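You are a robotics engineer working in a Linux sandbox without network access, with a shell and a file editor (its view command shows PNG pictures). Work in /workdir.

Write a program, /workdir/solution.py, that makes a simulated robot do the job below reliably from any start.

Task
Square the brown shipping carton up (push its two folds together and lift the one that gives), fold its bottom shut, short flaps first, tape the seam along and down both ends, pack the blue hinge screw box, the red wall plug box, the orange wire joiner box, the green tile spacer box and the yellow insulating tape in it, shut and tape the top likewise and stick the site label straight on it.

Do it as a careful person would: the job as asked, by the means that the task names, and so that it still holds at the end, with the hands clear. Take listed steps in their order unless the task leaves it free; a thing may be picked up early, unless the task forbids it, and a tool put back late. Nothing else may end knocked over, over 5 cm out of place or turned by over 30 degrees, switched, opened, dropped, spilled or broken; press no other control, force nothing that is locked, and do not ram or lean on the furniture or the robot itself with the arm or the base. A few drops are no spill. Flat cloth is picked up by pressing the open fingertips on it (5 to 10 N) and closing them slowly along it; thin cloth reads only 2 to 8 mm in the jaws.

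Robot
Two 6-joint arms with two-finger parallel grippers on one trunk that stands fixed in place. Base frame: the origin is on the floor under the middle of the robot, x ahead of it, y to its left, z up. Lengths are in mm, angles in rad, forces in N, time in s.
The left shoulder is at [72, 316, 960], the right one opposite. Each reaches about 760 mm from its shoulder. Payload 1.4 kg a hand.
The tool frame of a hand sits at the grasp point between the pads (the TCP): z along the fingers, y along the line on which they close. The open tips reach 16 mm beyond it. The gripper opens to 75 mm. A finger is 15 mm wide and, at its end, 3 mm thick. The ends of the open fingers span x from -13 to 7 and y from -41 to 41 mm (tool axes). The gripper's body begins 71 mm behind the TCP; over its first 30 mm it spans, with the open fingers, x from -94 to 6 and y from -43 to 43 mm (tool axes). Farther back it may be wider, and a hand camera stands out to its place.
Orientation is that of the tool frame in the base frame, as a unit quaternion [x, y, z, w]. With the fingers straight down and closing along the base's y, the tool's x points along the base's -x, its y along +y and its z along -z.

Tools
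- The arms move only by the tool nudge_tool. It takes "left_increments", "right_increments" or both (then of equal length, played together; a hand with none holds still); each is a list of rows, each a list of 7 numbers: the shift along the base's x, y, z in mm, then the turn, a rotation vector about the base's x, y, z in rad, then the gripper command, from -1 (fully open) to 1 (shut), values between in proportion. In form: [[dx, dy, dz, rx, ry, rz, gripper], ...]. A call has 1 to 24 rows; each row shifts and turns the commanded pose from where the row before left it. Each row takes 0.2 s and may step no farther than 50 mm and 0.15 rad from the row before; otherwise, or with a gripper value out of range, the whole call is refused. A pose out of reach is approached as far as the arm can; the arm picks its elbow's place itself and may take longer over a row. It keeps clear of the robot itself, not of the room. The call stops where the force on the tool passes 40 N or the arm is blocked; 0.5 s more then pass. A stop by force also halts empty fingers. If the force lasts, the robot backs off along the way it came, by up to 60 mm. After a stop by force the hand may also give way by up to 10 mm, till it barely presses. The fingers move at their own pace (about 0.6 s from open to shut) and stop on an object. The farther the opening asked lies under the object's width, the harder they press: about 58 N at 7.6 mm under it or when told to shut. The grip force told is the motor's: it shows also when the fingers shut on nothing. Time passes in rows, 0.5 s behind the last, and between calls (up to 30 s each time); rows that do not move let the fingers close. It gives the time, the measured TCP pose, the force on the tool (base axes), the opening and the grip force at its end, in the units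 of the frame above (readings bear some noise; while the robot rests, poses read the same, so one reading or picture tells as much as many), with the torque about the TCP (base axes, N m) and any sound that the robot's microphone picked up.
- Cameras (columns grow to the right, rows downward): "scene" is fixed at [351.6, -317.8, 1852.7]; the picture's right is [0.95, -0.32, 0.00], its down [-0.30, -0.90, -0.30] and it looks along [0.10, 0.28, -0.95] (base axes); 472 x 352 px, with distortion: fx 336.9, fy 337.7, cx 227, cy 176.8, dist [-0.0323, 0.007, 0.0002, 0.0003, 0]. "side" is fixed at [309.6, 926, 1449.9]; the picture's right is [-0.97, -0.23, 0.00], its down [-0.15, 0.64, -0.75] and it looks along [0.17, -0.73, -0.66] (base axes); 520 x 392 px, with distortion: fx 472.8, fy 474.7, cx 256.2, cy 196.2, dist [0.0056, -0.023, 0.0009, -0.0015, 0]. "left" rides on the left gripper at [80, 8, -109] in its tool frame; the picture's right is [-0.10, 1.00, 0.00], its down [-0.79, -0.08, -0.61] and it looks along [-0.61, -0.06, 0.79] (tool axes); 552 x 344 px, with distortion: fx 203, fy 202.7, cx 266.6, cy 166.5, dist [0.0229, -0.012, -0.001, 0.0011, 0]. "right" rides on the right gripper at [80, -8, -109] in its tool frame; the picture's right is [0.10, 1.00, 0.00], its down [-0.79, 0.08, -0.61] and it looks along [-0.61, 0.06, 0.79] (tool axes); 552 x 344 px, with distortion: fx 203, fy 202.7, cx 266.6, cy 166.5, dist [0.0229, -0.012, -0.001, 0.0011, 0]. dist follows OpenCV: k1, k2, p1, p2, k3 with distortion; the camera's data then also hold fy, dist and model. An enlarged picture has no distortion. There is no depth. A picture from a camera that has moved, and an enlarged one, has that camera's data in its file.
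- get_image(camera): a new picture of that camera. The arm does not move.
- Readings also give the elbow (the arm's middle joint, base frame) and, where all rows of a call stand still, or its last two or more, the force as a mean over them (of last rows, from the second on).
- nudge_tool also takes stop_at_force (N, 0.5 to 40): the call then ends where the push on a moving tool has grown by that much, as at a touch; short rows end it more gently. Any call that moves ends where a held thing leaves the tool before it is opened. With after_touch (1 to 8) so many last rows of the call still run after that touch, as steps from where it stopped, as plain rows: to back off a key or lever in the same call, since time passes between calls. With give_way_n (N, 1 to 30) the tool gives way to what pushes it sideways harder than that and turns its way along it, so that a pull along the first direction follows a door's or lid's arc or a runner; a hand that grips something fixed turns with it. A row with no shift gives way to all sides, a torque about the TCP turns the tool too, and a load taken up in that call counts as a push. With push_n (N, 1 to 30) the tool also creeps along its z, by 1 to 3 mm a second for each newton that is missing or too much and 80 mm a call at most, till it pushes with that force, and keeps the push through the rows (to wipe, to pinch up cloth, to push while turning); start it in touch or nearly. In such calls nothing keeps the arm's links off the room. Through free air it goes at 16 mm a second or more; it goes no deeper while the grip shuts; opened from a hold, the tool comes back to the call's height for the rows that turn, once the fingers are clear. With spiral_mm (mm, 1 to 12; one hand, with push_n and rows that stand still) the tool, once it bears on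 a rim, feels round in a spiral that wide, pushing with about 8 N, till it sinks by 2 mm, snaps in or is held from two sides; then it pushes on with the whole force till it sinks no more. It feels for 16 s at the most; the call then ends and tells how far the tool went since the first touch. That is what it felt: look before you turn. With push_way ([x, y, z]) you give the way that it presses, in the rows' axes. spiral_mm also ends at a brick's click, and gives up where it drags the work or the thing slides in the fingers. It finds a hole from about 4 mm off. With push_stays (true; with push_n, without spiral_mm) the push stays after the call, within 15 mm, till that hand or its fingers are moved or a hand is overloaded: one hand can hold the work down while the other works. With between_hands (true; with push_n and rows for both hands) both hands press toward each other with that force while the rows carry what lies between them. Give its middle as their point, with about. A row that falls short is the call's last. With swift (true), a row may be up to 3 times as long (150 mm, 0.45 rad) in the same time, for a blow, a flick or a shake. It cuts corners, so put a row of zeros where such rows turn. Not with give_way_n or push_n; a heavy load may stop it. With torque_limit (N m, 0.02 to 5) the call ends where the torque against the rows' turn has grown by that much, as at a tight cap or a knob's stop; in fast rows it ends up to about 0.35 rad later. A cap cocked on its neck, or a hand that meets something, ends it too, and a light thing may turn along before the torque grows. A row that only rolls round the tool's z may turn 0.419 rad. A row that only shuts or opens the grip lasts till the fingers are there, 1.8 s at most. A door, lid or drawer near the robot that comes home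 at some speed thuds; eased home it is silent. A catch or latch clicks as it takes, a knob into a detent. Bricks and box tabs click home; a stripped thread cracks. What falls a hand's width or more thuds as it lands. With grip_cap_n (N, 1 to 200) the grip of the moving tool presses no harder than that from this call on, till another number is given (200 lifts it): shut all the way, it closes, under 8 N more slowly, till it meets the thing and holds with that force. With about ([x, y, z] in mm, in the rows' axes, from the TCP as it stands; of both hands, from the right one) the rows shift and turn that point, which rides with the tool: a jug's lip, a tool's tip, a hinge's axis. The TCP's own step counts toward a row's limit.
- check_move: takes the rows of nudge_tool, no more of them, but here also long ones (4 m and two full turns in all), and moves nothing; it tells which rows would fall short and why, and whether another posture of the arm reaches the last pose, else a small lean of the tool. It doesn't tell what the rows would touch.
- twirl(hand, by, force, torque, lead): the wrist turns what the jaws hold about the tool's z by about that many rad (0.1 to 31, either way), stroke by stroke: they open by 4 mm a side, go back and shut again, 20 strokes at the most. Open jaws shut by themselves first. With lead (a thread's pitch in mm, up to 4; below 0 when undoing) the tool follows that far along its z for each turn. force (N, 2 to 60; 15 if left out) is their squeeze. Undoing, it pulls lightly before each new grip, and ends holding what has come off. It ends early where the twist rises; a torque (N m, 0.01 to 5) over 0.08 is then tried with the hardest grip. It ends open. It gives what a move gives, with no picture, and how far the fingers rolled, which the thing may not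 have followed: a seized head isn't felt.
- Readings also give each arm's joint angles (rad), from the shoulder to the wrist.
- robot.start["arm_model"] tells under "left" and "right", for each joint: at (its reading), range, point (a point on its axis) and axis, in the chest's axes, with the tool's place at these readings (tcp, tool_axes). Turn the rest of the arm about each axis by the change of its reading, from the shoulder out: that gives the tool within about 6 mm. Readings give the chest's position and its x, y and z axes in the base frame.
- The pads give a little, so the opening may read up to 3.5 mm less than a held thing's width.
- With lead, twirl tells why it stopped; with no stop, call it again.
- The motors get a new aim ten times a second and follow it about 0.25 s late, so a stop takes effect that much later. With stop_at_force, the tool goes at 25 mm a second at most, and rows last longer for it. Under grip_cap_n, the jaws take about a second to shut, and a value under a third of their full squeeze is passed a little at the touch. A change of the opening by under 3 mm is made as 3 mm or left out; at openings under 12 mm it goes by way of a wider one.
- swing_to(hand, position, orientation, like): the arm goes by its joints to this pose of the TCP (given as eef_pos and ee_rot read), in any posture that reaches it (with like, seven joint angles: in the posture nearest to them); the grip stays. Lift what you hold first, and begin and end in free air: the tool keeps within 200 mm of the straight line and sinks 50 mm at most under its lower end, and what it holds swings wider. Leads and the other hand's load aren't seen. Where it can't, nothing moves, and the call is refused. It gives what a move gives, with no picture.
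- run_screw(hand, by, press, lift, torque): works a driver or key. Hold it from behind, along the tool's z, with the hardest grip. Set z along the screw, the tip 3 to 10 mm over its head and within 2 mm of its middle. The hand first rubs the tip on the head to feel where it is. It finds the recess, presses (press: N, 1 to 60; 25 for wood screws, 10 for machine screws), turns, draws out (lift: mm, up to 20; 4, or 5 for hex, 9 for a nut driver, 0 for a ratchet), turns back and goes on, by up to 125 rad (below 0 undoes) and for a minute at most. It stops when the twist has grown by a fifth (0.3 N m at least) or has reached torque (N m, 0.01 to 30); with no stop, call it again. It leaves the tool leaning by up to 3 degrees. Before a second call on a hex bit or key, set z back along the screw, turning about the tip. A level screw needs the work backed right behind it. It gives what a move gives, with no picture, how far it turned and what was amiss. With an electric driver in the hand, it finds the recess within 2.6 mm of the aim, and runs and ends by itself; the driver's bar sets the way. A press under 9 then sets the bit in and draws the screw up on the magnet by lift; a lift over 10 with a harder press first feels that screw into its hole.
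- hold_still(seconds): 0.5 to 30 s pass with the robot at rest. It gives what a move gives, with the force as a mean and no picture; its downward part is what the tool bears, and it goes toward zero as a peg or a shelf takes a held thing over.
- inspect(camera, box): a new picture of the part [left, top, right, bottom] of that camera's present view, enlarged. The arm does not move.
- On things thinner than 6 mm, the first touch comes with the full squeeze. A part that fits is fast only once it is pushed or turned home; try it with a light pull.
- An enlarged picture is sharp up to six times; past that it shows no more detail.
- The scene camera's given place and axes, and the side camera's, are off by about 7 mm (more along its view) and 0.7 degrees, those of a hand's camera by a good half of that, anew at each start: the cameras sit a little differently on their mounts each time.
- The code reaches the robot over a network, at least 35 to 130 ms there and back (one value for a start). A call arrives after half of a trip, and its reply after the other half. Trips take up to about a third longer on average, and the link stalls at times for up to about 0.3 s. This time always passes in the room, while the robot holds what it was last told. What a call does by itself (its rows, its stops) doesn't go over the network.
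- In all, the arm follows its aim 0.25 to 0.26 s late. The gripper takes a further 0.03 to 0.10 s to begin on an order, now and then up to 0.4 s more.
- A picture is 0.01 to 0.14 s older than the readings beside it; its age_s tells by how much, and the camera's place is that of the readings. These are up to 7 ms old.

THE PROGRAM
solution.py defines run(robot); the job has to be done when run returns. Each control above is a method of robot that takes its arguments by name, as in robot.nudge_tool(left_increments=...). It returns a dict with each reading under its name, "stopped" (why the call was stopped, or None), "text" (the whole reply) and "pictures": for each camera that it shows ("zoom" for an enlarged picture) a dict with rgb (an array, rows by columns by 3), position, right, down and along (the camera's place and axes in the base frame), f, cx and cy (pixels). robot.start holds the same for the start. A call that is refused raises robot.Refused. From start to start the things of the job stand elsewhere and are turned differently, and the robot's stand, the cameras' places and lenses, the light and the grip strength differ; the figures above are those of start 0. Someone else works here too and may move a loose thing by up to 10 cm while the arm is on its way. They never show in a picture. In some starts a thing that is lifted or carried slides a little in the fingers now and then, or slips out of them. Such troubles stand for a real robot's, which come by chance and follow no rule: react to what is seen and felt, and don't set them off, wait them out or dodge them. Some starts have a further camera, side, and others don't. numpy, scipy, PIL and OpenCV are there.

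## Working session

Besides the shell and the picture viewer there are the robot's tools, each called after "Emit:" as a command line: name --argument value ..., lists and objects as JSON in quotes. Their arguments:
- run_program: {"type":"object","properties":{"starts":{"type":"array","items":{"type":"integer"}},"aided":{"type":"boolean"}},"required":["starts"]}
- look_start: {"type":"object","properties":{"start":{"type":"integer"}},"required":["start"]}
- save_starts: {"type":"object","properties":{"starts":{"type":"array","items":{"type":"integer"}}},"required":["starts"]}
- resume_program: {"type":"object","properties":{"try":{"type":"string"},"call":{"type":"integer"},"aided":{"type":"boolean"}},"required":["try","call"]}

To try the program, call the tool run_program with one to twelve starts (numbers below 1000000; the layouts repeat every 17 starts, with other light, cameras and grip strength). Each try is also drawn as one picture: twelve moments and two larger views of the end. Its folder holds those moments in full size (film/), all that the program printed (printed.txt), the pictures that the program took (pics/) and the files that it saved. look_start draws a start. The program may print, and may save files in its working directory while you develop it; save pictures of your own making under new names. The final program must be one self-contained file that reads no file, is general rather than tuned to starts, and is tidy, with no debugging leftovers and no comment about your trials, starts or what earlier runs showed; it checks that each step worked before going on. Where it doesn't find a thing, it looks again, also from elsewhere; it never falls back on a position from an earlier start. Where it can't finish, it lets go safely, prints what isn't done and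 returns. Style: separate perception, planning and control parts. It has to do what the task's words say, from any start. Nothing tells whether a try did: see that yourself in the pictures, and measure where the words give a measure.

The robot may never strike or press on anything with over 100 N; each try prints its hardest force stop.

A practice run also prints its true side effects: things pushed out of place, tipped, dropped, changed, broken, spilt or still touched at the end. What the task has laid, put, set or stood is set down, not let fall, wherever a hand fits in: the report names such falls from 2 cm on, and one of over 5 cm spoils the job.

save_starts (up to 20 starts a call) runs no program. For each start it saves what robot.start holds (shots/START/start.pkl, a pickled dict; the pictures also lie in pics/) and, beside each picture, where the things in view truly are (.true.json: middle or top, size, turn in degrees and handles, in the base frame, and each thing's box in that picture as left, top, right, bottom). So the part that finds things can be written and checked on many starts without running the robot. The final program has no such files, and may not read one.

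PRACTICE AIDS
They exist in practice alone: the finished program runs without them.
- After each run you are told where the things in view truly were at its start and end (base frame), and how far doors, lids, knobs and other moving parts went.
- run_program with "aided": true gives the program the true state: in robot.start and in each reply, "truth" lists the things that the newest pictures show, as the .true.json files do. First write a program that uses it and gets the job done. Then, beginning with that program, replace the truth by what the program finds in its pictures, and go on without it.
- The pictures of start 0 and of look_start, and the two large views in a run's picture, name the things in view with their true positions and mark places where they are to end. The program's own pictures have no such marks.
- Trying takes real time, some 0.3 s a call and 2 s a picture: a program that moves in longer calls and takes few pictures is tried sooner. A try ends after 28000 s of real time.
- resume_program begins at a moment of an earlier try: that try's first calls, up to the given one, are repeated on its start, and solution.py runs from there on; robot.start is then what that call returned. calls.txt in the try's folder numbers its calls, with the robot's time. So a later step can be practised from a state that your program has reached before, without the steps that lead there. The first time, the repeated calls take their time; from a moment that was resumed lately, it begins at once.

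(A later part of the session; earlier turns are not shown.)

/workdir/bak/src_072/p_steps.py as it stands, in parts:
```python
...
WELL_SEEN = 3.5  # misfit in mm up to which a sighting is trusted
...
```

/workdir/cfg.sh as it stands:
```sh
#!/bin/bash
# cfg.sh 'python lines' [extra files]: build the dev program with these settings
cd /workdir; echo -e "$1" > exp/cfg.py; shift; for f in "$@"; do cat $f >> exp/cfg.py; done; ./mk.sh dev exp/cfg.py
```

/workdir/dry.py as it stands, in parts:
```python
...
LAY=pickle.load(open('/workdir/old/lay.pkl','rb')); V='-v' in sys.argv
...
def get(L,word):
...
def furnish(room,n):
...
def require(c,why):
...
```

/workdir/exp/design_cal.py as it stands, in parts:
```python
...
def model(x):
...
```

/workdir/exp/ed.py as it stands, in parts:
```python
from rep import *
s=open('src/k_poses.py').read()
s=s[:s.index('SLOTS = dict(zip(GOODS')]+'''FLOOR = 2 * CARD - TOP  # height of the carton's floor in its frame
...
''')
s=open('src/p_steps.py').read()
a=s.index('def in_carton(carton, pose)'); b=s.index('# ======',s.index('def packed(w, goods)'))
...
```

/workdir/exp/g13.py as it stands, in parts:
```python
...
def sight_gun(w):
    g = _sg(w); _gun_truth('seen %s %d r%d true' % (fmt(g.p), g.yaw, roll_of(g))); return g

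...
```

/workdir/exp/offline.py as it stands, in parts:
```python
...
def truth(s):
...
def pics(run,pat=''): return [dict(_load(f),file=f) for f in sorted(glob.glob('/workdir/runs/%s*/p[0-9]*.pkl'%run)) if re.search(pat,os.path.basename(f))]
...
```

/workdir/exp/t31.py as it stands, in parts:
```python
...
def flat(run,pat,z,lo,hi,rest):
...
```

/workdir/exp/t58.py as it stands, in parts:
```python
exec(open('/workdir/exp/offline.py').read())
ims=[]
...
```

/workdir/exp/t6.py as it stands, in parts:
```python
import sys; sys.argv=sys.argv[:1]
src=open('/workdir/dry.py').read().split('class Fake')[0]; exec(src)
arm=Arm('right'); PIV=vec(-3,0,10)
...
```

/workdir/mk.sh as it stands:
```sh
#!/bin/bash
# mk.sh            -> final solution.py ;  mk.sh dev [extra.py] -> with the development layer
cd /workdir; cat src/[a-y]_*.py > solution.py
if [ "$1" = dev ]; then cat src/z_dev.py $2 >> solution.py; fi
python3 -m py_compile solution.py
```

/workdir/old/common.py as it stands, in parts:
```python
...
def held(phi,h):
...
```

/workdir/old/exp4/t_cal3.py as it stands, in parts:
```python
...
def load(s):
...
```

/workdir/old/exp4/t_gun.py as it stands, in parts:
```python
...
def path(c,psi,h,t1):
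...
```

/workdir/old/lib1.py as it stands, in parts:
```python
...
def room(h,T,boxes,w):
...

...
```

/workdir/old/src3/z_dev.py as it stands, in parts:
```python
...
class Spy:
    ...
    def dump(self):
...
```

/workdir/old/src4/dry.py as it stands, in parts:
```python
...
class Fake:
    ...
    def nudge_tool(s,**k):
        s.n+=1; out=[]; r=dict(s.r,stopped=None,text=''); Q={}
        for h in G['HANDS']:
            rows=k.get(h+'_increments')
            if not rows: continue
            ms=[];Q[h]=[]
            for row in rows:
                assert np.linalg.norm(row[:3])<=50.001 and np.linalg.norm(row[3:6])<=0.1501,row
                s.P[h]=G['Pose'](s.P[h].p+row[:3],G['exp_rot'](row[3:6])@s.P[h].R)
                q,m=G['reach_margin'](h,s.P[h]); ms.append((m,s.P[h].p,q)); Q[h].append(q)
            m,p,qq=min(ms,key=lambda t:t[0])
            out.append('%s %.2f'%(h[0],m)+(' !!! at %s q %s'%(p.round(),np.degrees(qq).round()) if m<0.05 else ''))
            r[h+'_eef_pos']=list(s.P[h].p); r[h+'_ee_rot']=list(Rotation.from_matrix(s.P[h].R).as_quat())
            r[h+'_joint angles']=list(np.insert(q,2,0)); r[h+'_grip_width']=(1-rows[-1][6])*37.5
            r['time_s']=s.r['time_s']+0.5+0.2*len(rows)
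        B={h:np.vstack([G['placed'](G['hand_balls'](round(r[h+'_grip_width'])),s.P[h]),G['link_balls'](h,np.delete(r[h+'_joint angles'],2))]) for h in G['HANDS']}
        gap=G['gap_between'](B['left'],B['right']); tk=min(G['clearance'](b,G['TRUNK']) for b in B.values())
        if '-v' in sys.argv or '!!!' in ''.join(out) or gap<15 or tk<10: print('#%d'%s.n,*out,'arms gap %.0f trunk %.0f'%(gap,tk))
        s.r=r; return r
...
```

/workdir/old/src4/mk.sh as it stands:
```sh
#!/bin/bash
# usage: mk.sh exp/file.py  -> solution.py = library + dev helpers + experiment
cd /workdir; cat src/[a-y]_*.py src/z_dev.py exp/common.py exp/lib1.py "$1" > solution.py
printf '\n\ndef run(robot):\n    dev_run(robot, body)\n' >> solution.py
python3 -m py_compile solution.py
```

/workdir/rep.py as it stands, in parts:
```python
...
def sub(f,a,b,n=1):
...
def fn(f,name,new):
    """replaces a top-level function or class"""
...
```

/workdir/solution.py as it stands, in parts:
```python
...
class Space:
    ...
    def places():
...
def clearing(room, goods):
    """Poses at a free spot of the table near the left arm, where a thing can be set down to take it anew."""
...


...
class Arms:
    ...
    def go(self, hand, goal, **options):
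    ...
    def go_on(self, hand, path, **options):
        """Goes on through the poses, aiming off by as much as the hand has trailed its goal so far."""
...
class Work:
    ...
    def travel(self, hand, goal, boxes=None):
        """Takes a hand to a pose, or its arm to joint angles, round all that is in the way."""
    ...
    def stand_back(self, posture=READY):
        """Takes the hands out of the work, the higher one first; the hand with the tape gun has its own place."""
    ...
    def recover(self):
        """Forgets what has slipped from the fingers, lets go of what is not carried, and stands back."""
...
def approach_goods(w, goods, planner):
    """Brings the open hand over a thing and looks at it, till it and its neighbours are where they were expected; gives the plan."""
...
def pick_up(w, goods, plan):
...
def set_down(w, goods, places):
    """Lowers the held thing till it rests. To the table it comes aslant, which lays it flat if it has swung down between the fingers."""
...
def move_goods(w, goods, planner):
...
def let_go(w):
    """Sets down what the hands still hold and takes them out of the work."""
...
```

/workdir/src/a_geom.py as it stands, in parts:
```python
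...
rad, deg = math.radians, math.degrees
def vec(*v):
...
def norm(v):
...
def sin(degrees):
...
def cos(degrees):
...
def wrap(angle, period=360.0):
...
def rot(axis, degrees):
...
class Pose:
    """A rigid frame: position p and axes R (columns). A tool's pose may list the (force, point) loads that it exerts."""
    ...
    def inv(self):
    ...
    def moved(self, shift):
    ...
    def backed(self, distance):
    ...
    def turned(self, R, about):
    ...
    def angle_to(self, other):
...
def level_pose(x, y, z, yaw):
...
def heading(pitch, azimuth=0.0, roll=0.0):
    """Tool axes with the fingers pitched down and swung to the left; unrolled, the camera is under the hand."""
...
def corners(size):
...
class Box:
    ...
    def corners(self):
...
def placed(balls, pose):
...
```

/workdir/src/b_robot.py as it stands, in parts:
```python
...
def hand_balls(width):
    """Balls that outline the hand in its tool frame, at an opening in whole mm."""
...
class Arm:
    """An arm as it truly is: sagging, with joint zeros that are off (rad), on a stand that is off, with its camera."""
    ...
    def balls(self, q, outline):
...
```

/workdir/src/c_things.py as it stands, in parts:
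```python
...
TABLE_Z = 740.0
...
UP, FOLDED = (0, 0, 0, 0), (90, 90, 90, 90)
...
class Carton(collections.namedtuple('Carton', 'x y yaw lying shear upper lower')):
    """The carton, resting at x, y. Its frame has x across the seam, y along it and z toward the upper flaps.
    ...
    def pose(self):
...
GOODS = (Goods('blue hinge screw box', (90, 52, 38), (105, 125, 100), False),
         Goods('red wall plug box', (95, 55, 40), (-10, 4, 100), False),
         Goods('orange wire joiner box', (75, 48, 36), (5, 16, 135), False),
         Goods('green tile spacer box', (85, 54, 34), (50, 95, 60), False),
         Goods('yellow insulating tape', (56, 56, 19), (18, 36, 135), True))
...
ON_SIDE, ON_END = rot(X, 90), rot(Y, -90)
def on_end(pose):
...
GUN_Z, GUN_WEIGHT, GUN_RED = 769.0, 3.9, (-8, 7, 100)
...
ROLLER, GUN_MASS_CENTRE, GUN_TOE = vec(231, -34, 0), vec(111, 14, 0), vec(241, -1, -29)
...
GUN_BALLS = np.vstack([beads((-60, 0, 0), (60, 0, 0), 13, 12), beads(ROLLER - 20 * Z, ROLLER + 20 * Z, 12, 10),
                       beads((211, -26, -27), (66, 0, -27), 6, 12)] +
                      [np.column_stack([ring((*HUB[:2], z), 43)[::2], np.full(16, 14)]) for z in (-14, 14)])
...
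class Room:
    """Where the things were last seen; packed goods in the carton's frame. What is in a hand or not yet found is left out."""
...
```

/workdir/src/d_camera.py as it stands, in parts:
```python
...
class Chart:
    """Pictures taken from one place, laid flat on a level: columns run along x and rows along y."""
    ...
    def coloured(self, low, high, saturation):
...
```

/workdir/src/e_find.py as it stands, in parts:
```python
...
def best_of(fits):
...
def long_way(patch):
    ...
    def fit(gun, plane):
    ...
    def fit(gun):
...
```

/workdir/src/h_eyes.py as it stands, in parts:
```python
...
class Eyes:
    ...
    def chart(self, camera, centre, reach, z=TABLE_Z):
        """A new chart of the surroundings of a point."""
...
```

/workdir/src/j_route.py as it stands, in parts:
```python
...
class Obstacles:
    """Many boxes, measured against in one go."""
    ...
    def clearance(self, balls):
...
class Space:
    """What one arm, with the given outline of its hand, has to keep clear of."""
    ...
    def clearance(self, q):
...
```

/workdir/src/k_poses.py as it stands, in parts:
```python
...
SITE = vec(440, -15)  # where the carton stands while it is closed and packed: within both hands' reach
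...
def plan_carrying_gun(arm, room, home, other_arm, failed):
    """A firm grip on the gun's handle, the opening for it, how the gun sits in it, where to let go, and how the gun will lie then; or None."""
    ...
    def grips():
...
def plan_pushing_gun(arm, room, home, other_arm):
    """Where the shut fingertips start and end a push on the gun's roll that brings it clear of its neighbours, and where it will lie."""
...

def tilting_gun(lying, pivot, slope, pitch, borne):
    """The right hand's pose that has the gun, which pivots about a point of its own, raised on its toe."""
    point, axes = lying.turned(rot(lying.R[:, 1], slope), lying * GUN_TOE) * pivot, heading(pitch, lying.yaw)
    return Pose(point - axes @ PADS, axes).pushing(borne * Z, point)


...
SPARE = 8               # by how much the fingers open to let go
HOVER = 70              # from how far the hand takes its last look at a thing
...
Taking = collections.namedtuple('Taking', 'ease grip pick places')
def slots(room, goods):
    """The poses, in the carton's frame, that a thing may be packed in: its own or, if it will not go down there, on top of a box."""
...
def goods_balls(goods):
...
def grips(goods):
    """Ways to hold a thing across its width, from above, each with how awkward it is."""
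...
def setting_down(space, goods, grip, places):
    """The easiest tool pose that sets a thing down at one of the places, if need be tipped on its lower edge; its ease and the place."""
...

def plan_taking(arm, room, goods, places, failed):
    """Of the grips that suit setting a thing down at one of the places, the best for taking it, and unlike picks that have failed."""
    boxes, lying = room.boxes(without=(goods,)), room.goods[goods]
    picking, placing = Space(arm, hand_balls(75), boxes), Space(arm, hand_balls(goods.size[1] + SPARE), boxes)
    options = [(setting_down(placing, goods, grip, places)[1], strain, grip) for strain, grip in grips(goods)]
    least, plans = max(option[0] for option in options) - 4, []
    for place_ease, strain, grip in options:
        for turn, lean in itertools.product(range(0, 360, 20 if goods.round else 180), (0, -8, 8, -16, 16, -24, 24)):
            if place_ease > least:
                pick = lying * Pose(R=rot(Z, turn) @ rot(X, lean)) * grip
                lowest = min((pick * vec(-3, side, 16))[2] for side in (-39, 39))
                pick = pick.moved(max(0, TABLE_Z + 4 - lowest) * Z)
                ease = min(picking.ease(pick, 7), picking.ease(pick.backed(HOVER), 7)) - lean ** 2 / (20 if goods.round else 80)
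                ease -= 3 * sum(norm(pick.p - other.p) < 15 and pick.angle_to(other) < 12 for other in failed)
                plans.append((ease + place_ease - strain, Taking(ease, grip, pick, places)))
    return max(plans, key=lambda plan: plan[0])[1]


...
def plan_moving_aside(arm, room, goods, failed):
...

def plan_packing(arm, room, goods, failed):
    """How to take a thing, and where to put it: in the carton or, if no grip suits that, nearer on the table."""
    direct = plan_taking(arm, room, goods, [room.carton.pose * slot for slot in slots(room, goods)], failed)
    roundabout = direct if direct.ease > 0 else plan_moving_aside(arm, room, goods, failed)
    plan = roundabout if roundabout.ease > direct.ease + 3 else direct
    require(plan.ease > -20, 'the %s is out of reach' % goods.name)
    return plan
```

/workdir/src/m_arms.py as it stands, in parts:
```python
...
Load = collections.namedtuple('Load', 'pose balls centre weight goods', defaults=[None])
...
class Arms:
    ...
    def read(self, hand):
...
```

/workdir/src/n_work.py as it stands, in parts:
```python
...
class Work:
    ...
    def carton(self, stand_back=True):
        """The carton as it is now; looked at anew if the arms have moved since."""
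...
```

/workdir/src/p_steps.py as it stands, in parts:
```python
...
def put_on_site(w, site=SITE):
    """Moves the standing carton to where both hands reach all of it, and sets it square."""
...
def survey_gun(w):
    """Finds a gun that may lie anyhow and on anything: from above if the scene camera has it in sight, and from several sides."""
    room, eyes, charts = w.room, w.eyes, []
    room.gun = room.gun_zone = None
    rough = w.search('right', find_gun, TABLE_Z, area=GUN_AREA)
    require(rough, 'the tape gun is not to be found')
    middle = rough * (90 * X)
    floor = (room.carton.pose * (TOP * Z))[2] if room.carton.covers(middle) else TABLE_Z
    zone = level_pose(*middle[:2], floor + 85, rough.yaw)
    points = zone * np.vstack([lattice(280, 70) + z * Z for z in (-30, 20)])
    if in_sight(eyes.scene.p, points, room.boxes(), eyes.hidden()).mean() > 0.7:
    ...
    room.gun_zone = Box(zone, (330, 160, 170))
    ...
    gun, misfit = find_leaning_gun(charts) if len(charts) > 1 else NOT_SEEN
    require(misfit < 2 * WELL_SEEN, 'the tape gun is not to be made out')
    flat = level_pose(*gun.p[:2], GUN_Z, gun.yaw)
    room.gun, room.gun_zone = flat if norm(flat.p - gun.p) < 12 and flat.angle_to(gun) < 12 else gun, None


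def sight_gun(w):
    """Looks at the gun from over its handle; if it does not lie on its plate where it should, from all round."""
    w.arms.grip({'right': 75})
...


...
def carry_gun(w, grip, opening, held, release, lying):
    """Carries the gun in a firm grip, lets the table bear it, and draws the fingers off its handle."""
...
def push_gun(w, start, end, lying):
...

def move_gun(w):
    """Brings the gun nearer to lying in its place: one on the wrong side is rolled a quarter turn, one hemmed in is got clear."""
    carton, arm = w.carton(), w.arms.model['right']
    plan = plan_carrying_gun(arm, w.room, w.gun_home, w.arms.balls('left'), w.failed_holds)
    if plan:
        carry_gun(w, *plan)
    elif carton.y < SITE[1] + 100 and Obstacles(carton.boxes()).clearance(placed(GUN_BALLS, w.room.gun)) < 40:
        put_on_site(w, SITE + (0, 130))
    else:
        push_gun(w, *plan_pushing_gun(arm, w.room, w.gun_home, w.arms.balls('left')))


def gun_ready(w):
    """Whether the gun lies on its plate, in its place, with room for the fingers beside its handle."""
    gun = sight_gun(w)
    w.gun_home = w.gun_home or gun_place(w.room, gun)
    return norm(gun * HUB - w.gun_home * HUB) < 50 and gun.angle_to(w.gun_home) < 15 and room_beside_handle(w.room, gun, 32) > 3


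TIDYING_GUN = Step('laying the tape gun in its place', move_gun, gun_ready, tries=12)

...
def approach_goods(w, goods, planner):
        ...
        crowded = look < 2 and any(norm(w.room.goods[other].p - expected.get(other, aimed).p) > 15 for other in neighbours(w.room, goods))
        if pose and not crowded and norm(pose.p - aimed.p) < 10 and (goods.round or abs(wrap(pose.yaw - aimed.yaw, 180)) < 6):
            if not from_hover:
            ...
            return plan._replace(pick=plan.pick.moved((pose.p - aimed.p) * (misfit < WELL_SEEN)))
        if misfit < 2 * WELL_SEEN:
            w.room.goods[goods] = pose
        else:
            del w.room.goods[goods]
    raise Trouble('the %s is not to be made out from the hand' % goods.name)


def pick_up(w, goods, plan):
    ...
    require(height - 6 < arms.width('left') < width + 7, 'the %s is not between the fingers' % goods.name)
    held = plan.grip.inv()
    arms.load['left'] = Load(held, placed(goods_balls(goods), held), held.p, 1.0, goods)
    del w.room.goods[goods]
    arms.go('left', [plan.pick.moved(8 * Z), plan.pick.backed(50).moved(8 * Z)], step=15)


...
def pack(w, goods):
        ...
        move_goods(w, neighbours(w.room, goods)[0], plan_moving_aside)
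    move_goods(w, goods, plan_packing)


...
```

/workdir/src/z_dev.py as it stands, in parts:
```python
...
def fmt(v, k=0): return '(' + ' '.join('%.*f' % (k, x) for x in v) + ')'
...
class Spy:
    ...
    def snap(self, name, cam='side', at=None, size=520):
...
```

```bash
cd /workdir && export OMP_NUM_THREADS=1 && cat > exp/t_rest.py <<'E'
exec(open('/workdir/exp/offline.py').read())
import time
def rests(chart, goods):
    (length, width, height), (low, high, saturation) = goods.size, goods.colour
    shape = corners(goods.size)
    patches = [p for share in (1, 0.75) for p in chart.patches(chart.coloured(low, high, share * saturation), 0.3 * length * width)[:5]]
    def resting(axes):
        points, turns = shape @ axes.T, vec(0, -35, 35, 90)
        plane = Pose((TABLE_Z + points[:, 2].max()) * Z)
        return best_of(chart.fit([(points, p)], plane, long_way(p) + turns) for p in patches if cv2.contourArea(p) < 4.5 * length * width)
    return [resting(a) for a in (np.eye(3), ON_SIDE, ON_END)]
out=[]
for run in sys.argv[2:]:
  for d in sorted(glob.glob('/workdir/runs/%s_*'%run)):
    for P in pics(os.path.basename(d),'approach_goods|chart_left'):
        v=P['view']; room=P['room']
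        if not room.goods: continue
        tool=P['tools']['left']; aim=min(room.goods.values(),key=lambda p:norm(p.p-tool.p)).p
        ch=Chart([v],aim[:2]-220,aim[:2]+220,TABLE_Z,step=1.0)
        for g in GOODS[:4]:
            t=P['truth'].get(g.name)
            if g in room.packed or not t: continue
            r=rests(ch,g)
            if r[0].pose is None: continue
            out.append((P['file'].split('runs/')[1],g.name[:3],norm(np.array(t['centre'])[:2]-aim[:2])<25,t['tilt'],t['centre'][2],[s.misfit for s in r],[norm((s.pose.p-t['centre'])[:2]) for s in r]))
pickle.dump(out,open(sys.argv[1],'wb'))
E
ls runs/104_start114/p*.pkl | sed 's/.*\/p[0-9]*_//' | sort | uniq -c; (python3 exp/t_rest.py /tmp/r1.pkl 104 & python3 exp/t_rest.py /tmp/r2.pkl 095 090; wait); python3 - <<'E'
import pickle,numpy as np
o=pickle.load(open('/tmp/r1.pkl','rb'))+pickle.load(open('/tmp/r2.pkl','rb'))
print(len(o))
for aimed in (True,False):
    s=[x for x in o if x[2]==aimed]; m=np.array([x[5] for x in s])
    print('aimed',aimed,len(s),'flat misfit pct',np.percentile(m[:,0],[25,50,75,90,97]).round(1))
    for x in s:
        if 1.3*min(x[5][1:])<x[5][0] and 1.3*min(x[5][1:])<6: print('  ',x[0][:22],x[1],x[3],round(x[4]),np.round(x[5],1),np.round(x[6]))
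E
```

```text
      2 <genexpr>_left.pkl
      2 <genexpr>_right.pkl
      4 <genexpr>_scene.pkl
      6 approach_goods_left.pkl
      6 held_gun_scene.pkl
      2 labelled_scene.pkl
      7 look_round_left.pkl
      7 look_round_right.pkl
      5 packed_scene.pkl
      6 sight_gun_right.pkl
      1 sight_label_right.pkl
      1 straightened_scene.pkl
      2 survey_gun_right.pkl
      1 survey_gun_scene.pkl
     14 survey_scene.pkl
     33 views_scene.pkl
403
aimed True 191 flat misfit pct [0.5 0.6 0.8 1.  1.3]
aimed False 212 flat misfit pct [ 3.7 11.5 26.1 48.7 66.2]
   095_start79/p0506_appr ora 0 758 [7.9 8.4 1.9] [12.  5. 13.]
```

```bash
cd /workdir && cat > /tmp/p2.py <<'E'
from rep import *
fn('k_poses.py', 'grips', '''def grips(goods, standing):
    """Ways to hold a thing across its width, from above as it is to lie, each with how awkward it is; a standing one aslant, by its end."""
    height, alongs = goods.size[2], (26,) if standing else (0,) if goods.round else (-26, -13, 0, 13, 26)
    for tilt, along in itertools.product((40, 50) if standing else (-3, 0, 5, 10, 15, 20, 25, 30, 40, 50), alongs):
        rise = max(height / 2 - 3 - tilt / 10, 20 - height / 2 + 6 * sin(abs(tilt)))
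        yield abs(tilt) / 15 + abs(along) / 20, Pose((along, 0, rise), heading(90 - tilt, 180))


def picks(goods, pose, grip):
    """Tool poses that take a thing in a grip, each with how awkward it is. A standing box may hang steeper: setting it down lays it flat."""
    turns, sags = (90, (0, 15, 30, 45, 55)) if on_end(pose) else (20 if goods.round else 180, (0,))
    for turn, lean, sag in itertools.product(range(0, 360, turns), (0, -8, 8, -16, 16, -24, 24), sags):
        leaning = pose.turned(rot(Z, turn), pose.p) * Pose(R=rot(X, lean)) * grip.turned(rot(Y, sag), grip.p)
        lowest = min((leaning * vec(-3, side, 16))[2] for side in (-39, 39))
        yield lean ** 2 / (20 if goods.round else 80) + sag / 25, leaning.moved(max(0, TABLE_Z + 4 - lowest) * Z)
''')
fn('k_poses.py', 'plan_taking', '''def plan_taking(arm, room, goods, places, failed):
    """Of the grips that suit setting a thing down at one of the places, the best for taking it, and unlike picks that have failed."""
    boxes, pose = room.boxes(without=(goods,)), room.goods[goods]
    picking, placing = Space(arm, hand_balls(75), boxes), Space(arm, hand_balls(goods.size[1] + SPARE), boxes)
    options = [(setting_down(placing, goods, grip, places)[1], strain, grip) for strain, grip in grips(goods, on_end(pose))]
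    least, plans = max(option[0] for option in options) - 4, []
    for place_ease, strain, grip in options:
        for awkwardness, pick in picks(goods, pose, grip) if place_ease > least else ():
            ease = min(picking.ease(pick, 7), picking.ease(pick.backed(HOVER), 7)) - awkwardness
            ease -= 3 * sum(norm(pick.p - other.p) < 15 and pick.angle_to(other) < 12 for other in failed)
            plans.append((ease + place_ease - strain, Taking(ease, grip, pick, places)))
    return max(plans, key=lambda plan: plan[0])[1]
''')
fn('k_poses.py', 'plan_packing', '''def plan_packing(arm, room, goods, failed):
    """How to take a thing, and where to put it: in the carton or, if it stands on end or no grip suits that, nearer on the table."""
    if on_end(room.goods[goods]):
        plan = plan_moving_aside(arm, room, goods, failed)
    else:
        direct = plan_taking(arm, room, goods, [room.carton.pose * slot for slot in slots(room, goods)], failed)
        roundabout = direct if direct.ease > 0 else plan_moving_aside(arm, room, goods, failed)
        plan = roundabout if roundabout.ease > direct.ease + 3 else direct
    require(plan.ease > -20, 'the %s is out of reach' % goods.name)
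    return plan
''')
sub('p_steps.py', "(goods.round or abs(wrap(pose.yaw - aimed.yaw, 180)) < 6)", "(goods.round or abs(pose.R[:, 1] @ aimed.R[:, 1]) > cos(6))")
sub('p_steps.py', """    held = plan.grip.inv()
    arms.load['left'] = Load(held, placed(goods_balls(goods), held), held.p, 1.0, goods)
    del w.room.goods[goods]
""", """    hanging = plan.pick.inv() * w.room.goods.pop(goods)
    arms.load['left'] = Load(plan.grip.inv(), placed(goods_balls(goods), hanging), hanging.p, 1.0, goods)
""")
E
python3 /tmp/p2.py; sed -n 14,58p src/j_route.py; cat dry.py | head -60
```

```text
        self.R = np.array([box.pose.R for box in boxes])
        self.p = np.array([box.pose.p for box in boxes])[:, None]
        self.half = np.array([box.half for box in boxes])[:, None]

    def clearance(self, balls):
        d = np.abs((balls[:, :3] - self.p) @ self.R) - self.half
        return float((np.sqrt((np.maximum(d, 0) ** 2).sum(-1)) + np.minimum(d.max(-1), 0) - balls[:, 3]).min())


def gap_between(a, b):
    return float((cdist(a[:, :3], b[:, :3]) - a[:, 3:] - b[:, 3]).min())


class Space:
    """What one arm, with the given outline of its hand, has to keep clear of."""

    def __init__(self, arm, outline, boxes, other_arm=None):
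        self.arm, self.outline, self.boxes, self.other_arm = arm, outline, boxes, other_arm
        self.obstacles, self.trunk = Obstacles(list(boxes) + [TABLE]), Obstacles(TRUNK)

    def clearance(self, q):
        balls = self.arm.balls(q, self.outline)
        room = self.obstacles.clearance(balls)
        if self.trunk.clearance(balls) < room + 15:
            room = min(room, self.trunk.clearance(arm_balls(self.arm.hand, q, self.outline)))
        return room if self.other_arm is None else min(room, gap_between(balls, self.other_arm))

    def ease(self, pose, enough):
        """The clearance at a tool pose, up to `enough`, less a penalty where a joint is near its end."""
        q = self.arm.joints(pose)
        strain = max(0.0, 0.1 - joint_margin(q))
        return -100 * strain - 50 if strain > 0.1 else min(self.clearance(q), enough) - 100 * strain

    def route(self, start, goal, wanted=25.0):
        """Joint waypoints from start to goal; near a tight end the route only has to gain room."""
        ends = [(q, self.clearance(q)) for q in (start, goal)]
        rng = np.random.default_rng(1)

        def length(a, b):
            return norm((a - b) * LEVER)

        def reach(a, b):
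            """The share of the straight way from a to b that is free."""
            t, last, whole = 0.0, 0.0, max(length(a, b), 1e-6)
            while last < 1:
#!/usr/bin/env python3
"""dry.py [layouts] [-v] [-s first last] [-e seed]: kinematic dry run of the whole job with perfect sight"""
import sys,glob,pickle,time,traceback
for f in sorted(glob.glob('/workdir/src/[a-y]_*.py')): exec(compile(open(f).read(),f,'exec'))
np.set_printoptions(precision=0,suppress=True,linewidth=200)
LAY=pickle.load(open('/workdir/old/lay.pkl','rb')); V='-v' in sys.argv
def opt(k,n): 
    if k not in sys.argv: return None
    i=sys.argv.index(k); v=sys.argv[i+1:i+1+n]; del sys.argv[i:i+1+n]; return v
RANGE=opt('-s',2); SEED=opt('-e',1); EXTRA=opt('-x',1); MODELS=opt('-m',1)
def get(L,word):
    for k,v in L.items():
        if word in k and v is not None and len(v): return np.array(v if np.ndim(v)==1 else v[0],float)
def furnish(room,n):
    L=LAY[n]; c=get(L,'carton'); room.carton=Carton(c[0],c[1],c[2]+90,True,FLAT,UP,UP)
    for g in GOODS: v=get(L,g.name); room.goods[g]=level_pose(v[0],v[1],TABLE_Z+g.size[2]/2,v[2])
    v=get(L,'gun'); v=vec(c[0]+24,c[1]-391,2) if v is None else v; room.gun=level_pose(v[0],v[1],GUN_Z,v[2])*Pose((-90,-17,0))
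    v=get(L,'label'); room.feeder=level_pose(v[0],v[1],LABEL_Z,v[2]+90)
    v=get(L,'board'); room.board=level_pose(v[0],v[1],TABLE_Z,v[2])
class Fake:
    def __init__(s):
        s.P={h:ideal_arm(h,PARKED)[2] for h in HANDS}; s.W={h:75 for h in HANDS}; s.t=0; s.n=0; s.start=s.reply(); s.notes=[]
        s.start['pictures']=pickle.load(open('/workdir/shots/8/start.pkl','rb'))['pictures']
    def reply(s):
        r=dict(stopped=None,text='',time_s=s.t)
        for h in HANDS:
            q=ideal_joints(h,s.P[h]); r[h+'_eef_pos']=s.P[h].p; r[h+'_ee_rot']=Rotation.from_matrix(s.P[h].R).as_quat(); r[h+'_joint angles']=np.insert(q,2,0); r[h+'_grip_width']=s.W[h]
        return r
    def check_move(s,**k): return dict(text='')
    def hold_still(s,seconds): s.t+=seconds; return s.reply()
    def nudge_tool(s,**k):
        s.n+=1
        for h in HANDS:
            for row in k.get(h+'_increments',[]):
                assert norm(row[:3])<=50 and norm(row[3:6])<=0.15,row
                s.P[h]=Pose(s.P[h].p+row[:3],exp_rot(row[3:6])@s.P[h].R); s.W[h]=(1-row[6])*37.5; n=len(k[h+'_increments'])
        s.t+=0.5+0.2*n; return s.reply()
def require(c,why):
    if not c and ('no free' in why or 'no way' in why): raise Trouble(why)
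FOUND={}
def find_gun(ch): return Sighting(W.room.gun,0)
def find_goods(ch,goods): return Sighting(W.room.goods[goods],0) if goods in W.room.goods else NOT_SEEN
def find_label(ch): return Sighting(W.room.feeder,0)
def find_hanging_label(ch,plane): return Sighting(plane,0)
Chart=lambda *a,**k:None
STEPS[-1]=STEPS[-1]._replace(done=lambda w:False)
def shows_tape(v,K,cells): return True
def shows_goods(*a): return True
TAPED=set(); ACTED=[False]
Eyes.held_gun=lambda s:GUN_HELD
Eyes.picture=lambda *a,**k:None
Eyes.chart=lambda *a,**k:None
Eyes.carton=lambda s,g:g[0]
Eyes.survey=lambda s:None
_width=Arms.width
Arms.width=lambda s,h: 22 if h=='right' and getattr(s,'load',{}).get(h) and s.load[h].weight else _width(s,h)
_rec=Work.recover
def rec(s): NOTES.append('RECOVER '+str(sys.exc_info()[1])); _rec(s)
Work.recover=rec
_move=Arms.move
```

```bash
cd /workdir && export OMP_NUM_THREADS=1 && python3 - <<'E'
from rep import *
sub('p_steps.py', """    hanging = plan.pick.inv() * w.room.goods.pop(goods)
    arms.load['left'] = Load(plan.grip.inv(), placed(goods_balls(goods), hanging), hanging.p, 1.0, goods)
""", """    held, taken = plan.grip.inv(), w.room.goods.pop(goods)
    hanging = plan.pick.inv() * taken if on_end(taken) else held
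    arms.load['left'] = Load(held, placed(goods_balls(goods), hanging), hanging.p, 1.0, goods)
""")
E
cat > exp/t_stand.py <<'E'
exec(open('/workdir/exp/offline.py').read())
import time
src=open('/workdir/dry.py').read(); LAY=pickle.load(open('/workdir/old/lay.pkl','rb')); exec(src[src.index('def get('):src.index('class Fake')])
rng=np.random.default_rng(int(sys.argv[1])); arm=Arm('left'); res=[]
for i in range(45):
    room=Room(); n=list(LAY)[rng.integers(len(LAY))]; furnish(room,n); room.carton=Carton(*SITE,0,False,0,UP,FOLDED)
    k=rng.integers(4); g=GOODS[k]
    for h in GOODS[:k]: del room.goods[h]
    home=room.goods[g].p
    while True:
        xy=home[:2]+rng.normal(size=2)*50 if i%2 else vec(rng.uniform(330,620),rng.uniform(160,450))
        pose=level_pose(*xy,TABLE_Z+g.size[0]/2,rng.uniform(0,360))*Pose(R=ON_END)
        if Obstacles(room.boxes(without=(g,))).clearance(placed(goods_balls(g),pose))>3: break
    room.goods[g]=pose; t=time.time(); p=plan_moving_aside(arm,room,g,[])
    G=(pose.inv()*p.pick); a=deg(math.acos(-p.pick.R[2,2]))
    sp=Space(arm,hand_balls(60),room.boxes(without=(g,)))
    res.append(p.ease)
    if p.ease<3: print(n,g.name[:3],fmt(xy),'ease %.1f'%p.ease,'off vertical %.0f'%a,'place %.1f'%setting_down(sp,g,p.grip,p.places)[1],'%.1fs'%(time.time()-t), 'gap %.0f'%Obstacles(room.boxes(without=(g,))).clearance(placed(goods_balls(g),pose)))
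print(np.percentile(res,[0,5,10,25,50]))
E
python3 exp/t_stand.py 1 > /tmp/a1 & python3 exp/t_stand.py 2; wait; cat /tmp/a1
```

```text
7 gre (671 243) ease 2.1 off vertical 35 place 7.0 0.1s gap 64
[2.1 5.3 5.8 6.2 6.4]
8 ora (606 202) ease -10.5 off vertical 5 place 7.0 0.1s gap 93
16 gre (685 293) ease -65.5 off vertical 35 place 7.0 0.1s gap 74
[-65.5   4.2   4.9   5.8   6.4]
```

```bash
cd /workdir && export OMP_NUM_THREADS=1 && python3 - <<'E'
from rep import *
sub('k_poses.py', '''def tilting_gun(''', '''def plan_making_way(room, home):
    """Where the carton has to go if it may hide the gun, or is too near the gun or the gun's place; else None."""
    carton, left, right = room.carton, SITE + (0, 130), SITE - (0, 130)

    def at(site):
        return norm(site - carton[:2]) < 30 and abs(carton.yaw) < 8

    if not room.gun:
        return right if at(left) else left
    site = left if (room.gun * GUN_MASS_CENTRE)[1] < SITE[1] + 50 else right
    gap = Obstacles(carton.boxes()).clearance(np.vstack([placed(GUN_BALLS, gun) for gun in (room.gun, home)]))
    return site if gap < 40 and not at(site) else None


def tilting_gun(''')
fn('p_steps.py', 'move_gun', '''def move_gun(w):
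    """Brings the gun nearer to lying in its place: one on the wrong side is rolled a quarter turn, one hidden or hemmed in is got clear."""
    w.carton()
    scene = w.arms.model['right'], w.room, w.gun_home, w.arms.balls('left')
    plan, site = w.room.gun and plan_carrying_gun(*scene, w.failed_holds), plan_making_way(w.room, w.gun_home)
    if plan:
        carry_gun(w, *plan)
    elif site is not None:
        put_on_site(w, site)
    else:
        push_gun(w, *plan_pushing_gun(*scene))
''')
sub('p_steps.py', '''    gun = sight_gun(w)
    w.gun_home = w.gun_home or''', '''    gun = sight_gun(w)
    if not gun:
        return False
    w.gun_home = w.gun_home or''')
sub('p_steps.py', "gun_ready, tries=12)", "gun_ready, tries=16)")
sub('p_steps.py', '''    """Finds a gun that may lie anyhow and on anything: from above if the scene camera has it in sight, and from several sides."""''',
 '''    """Seeks a gun that may lie anyhow and on anything: from above if the scene camera has it in sight, and from several sides."""''')
sub('p_steps.py', '''    require(rough, 'the tape gun is not to be found')
    middle = rough''', '''    if not rough:
        return
    middle = rough''')
sub('p_steps.py', '''    require(misfit < 2 * WELL_SEEN, 'the tape gun is not to be made out')
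    flat = level_pose(*gun.p[:2], GUN_Z, gun.yaw)
    room.gun, room.gun_zone = flat if norm(flat.p - gun.p) < 12 and flat.angle_to(gun) < 12 else gun, None
''', '''    if misfit < 2 * WELL_SEEN:
        flat = level_pose(*gun.p[:2], GUN_Z, gun.yaw)
        room.gun, room.gun_zone = flat if norm(flat.p - gun.p) < 12 and flat.angle_to(gun) < 12 else gun, None
''')
sub('p_steps.py', '''if it does not lie on its plate where it should, from all round."""''', '''if it does not lie on its plate where it should, from all round. None if it is not made out."""''')
E
grep -n "sight_gun\|survey_gun\|^SITE" src/[a-y]*.py; sed -n 9,66p src/p_steps.py; cat exp/g15.py | cut -c1-220
sed -i "s/g = _sg(w); _gun_truth('seen %s %d r%d true' % (fmt(g.p), g.yaw, roll_of(g))); return g/g = _sg(w); _gun_truth('seen %s %d r%d true' % (fmt(g.p), g.yaw, roll_of(g)) if g else 'NOT SEEN, true'); return g/" exp/g13.py
```

```text
src/k_poses.py:6:SITE = vec(440, -15)  # where the carton stands while it is closed and packed: within both hands' reach
src/p_steps.py:343:def survey_gun(w):
src/p_steps.py:368:def sight_gun(w):
src/p_steps.py:382:        survey_gun(w)
src/p_steps.py:442:    gun = sight_gun(w)
def find_flat_carton(views):
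    carton, score = fit_carton(views, guess_flat_carton(Chart(views, (170, -450), (750, 400), TABLE_Z + 13)), spread=10)
    require(score > 0.6, 'the flat carton is not to be found')
    return carton


def look_round(w):
    """Surveys the table from above, then from both hands, and calibrates the arms and cameras on what they share."""
    arms, eyes, room = w.arms, w.eyes, w.room
    arms.grip(dict.fromkeys(HANDS, 75))
    for hand in HANDS:
        w.travel(hand, PARKED, UNKNOWN_ROOM)
    survey = eyes.survey()
    marks, pictures, mounts, shots = Marks(survey, find_flat_carton(survey)), {}, {}, {}
    for hand in HANDS:
        pictures[hand] = []
        for q in CALIBRATION_JOINTS:
            w.travel(hand, vec(*q), UNKNOWN_ROOM)
            pictures[hand].append((eyes.picture(hand), arms.joints(hand)))
        w.travel(hand, PARKED, UNKNOWN_ROOM)
        mounts[hand] = find_mount(hand, [view for view, _ in pictures[hand]])
        shots[hand] = [shot for shot in itertools.starmap(marks.shot, pictures[hand]) if shot]
        require(shots[hand], 'the %s hand camera shows nothing to calibrate on' % hand)
    eyes.scene, arms.model, _ = calibrate(eyes.scene, mounts, shots)
    survey = [view.seen_from(eyes.scene) for view in survey]
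    known = {hand: [survey] + [[view.seen_from(arms.model[hand].tool(q) * arms.model[hand].mount)] for view, q in pictures[hand]]
             for hand in HANDS}
    room.carton, w.carton_seen_at = find_flat_carton(survey), arms.moves
    room.board = find_board(Chart(survey, (400, -600), (1100, 500), TABLE_Z, step=2.5)).pose
    room.gun = w.search('right', find_gun, TABLE_Z, *known['right'])
    room.feeder = w.search('right', find_label, LABEL_Z, *known['right'])
    for goods in GOODS:
        pose = w.search('left', functools.partial(find_goods, goods=goods), TABLE_Z, *known['left'])
        room.goods.update({goods: pose} if pose else {})


def things_found(w):
    return w.room.carton and w.room.gun and w.room.feeder


# ======================================================================================
# CONTROL: squaring the carton up and turning it
# ======================================================================================
def slide_flat_carton(w):
    arms, carton = w.arms, w.carton()
    target = flat_site(w.room, w.arms.model)
    arms.grip(dict.fromkeys(HANDS, 0))
    for hand in HANDS:
        w.travel(hand, on_flat_carton(carton, hand, 25))
    w.expect(target)
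    arms.move({hand: on_flat_carton(carton, hand, 0, -7 * Z).touch_first() for hand in HANDS}, step=10)
    drag = {hand: target.ground.R.T @ unit(on_flat_carton(target, hand, 0).p - on_flat_carton(carton, hand, 0).p) for hand in HANDS}
    arms.move({hand: on_flat_carton(target, hand, 0, 3.5 * drag[hand] - 7 * Z) for hand in HANDS}, step=10)
    arms.move({hand: [on_flat_carton(target, hand, 0, -3 * Z), on_flat_carton(target, hand, 30)] for hand in HANDS}, step=12)
    w.suppose(target)


def flat_carton_placed(w):
_st = straightened
def _label_truth():
    l, c = SPY.truth['site label'], SPY.truth['carton inside']; return '%s yaw %.0f' % (fmt(np.subtract(l['centre'], c['top'])[:2]), wrap(l['yaw'] - c['yaw'], 90))
def straightened(w, place):
    aim = _st(w, place); d = aim.inv() * place; log('   LABEL seen off', fmt(d.p), '%.1f' % d.yaw, 'true', _label_truth()); return aim
_lb = labelled
def labelled(w):
    r = _lb(w); log('   LABEL at', _label_truth(), r); return r
STEPS[26] = STEPS[26]._replace(done=labelled)
_gr = Arms.grip
def _grip(self, openings, cap=None, rows=1):
    look = LABEL_SNAPS and cap == 20 and list(openings) == ['right']
    if look: SPY.snap('open', 'right')
    _gr(self, openings, cap, rows)
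    if look: SPY.snap('shut', 'right')
Arms.grip = _grip
```

```bash
cd /workdir && export OMP_NUM_THREADS=1 && cat > exp/s1.py <<'E'
def _goods_truth(tag, g):
    SPY.snap(tag, 'scene', at=vec(480, 300, 760), size=800); t = SPY.truth[g.name]
    log('   GOODS', tag, g.name[:3], fmt(t['centre']), 'yaw', t['yaw'], 'tilt', t['tilt'], 'fresh' if t['n'] >= SPY.n - 1 else 'old')
_grips = grips
def stand_it(w, g, rng):
    global grips
    others = Obstacles(w.room.boxes(without=(g,))); places = []
    while len(places) < 24:
        p = level_pose(rng.uniform(380, 580), rng.uniform(200, 430), TABLE_Z + g.size[0] / 2, rng.uniform(0, 360)) * Pose(R=ON_END)
        if others.clearance(placed(goods_balls(g), p)) > 25: places.append(p)
    grips = lambda goods, standing: [(0, Pose((26, 0, 8), heading(90 - t, 180))) for t in (35, 42, 50)]
    try: plan = approach_goods(w, g, lambda arm, room, goods, failed: plan_taking(arm, room, goods, places, failed))
    finally: grips = _grips
    if plan.ease < -2: log('   cannot stand', g.name); return False
    pick_up(w, g, plan)
    opened = Space(w.arms.model['left'], hand_balls(g.size[1] + SPARE), w.room.boxes())
    pose = max((p * plan.grip for p in places), key=lambda p: opened.ease(p, 12))
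    w.travel('left', pose.moved(50 * Z)); w.arms.go_on('left', [pose.moved(-1 * Z)], step=10); w.arms.load['left'] = None
    w.arms.grip({'left': 72}, rows=3); w.arms.go('left', pose.backed(60), step=15, loose=True)
    w.room.goods[g] = pose * plan.grip.inv(); w.stand_back(); del w.room.goods[g]; _goods_truth('stood', g); return True
def after_step(w, i):
    if i: return
    rng = np.random.default_rng(int(abs(w.room.feeder.p[0]) * 1000))
    for g in GOODS[:4]:
        try:
            if not stand_it(w, g, rng): continue
        except Trouble as e:
            log('   standing failed', e); w.recover(); let_go(w); continue
        for attempt in range(3):
            try:
                if w.arms.load['left']: set_down(w, g, clearing(w.room, g))
                else:
                    def planner(arm, room, goods, failed):
                        p = room.goods[goods]; log('   SEEN', g.name[:3], fmt(p.p), 'on end' if on_end(p) else 'flat'); plan = plan_moving_aside(arm, room, goods, failed)
                        log('   PLAN ease %.1f' % plan.ease, 'hang %.0f' % (p.inv() * plan.pick).angle_to(plan.grip), 'pitch %.0f' % deg(math.asin(-plan.pick.R[2, 2]))); return plan
                    move_goods(w, g, planner)
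                w.stand_back(); _goods_truth('laid', g); log('   expected', fmt(w.room.goods[g].p)); break
            except Trouble as e:
                log('   laying failed', e); w.recover(); _goods_truth('failed', g)
E
sed -i 's/^grips_dummy//' exp/s1.py; ./cfg.sh "INJECT=lambda w: False\nLABEL_SNAPS=False\nLAST_STEP=0" exp/g13.py exp/g15.py exp/s1.py; sed -n '/^def let_go/,/^def run/p' solution.py | head -3
```

```text
def let_go(w):
    """Sets down what the hands still hold and takes them out of the work."""
    def set_goods_down():
```

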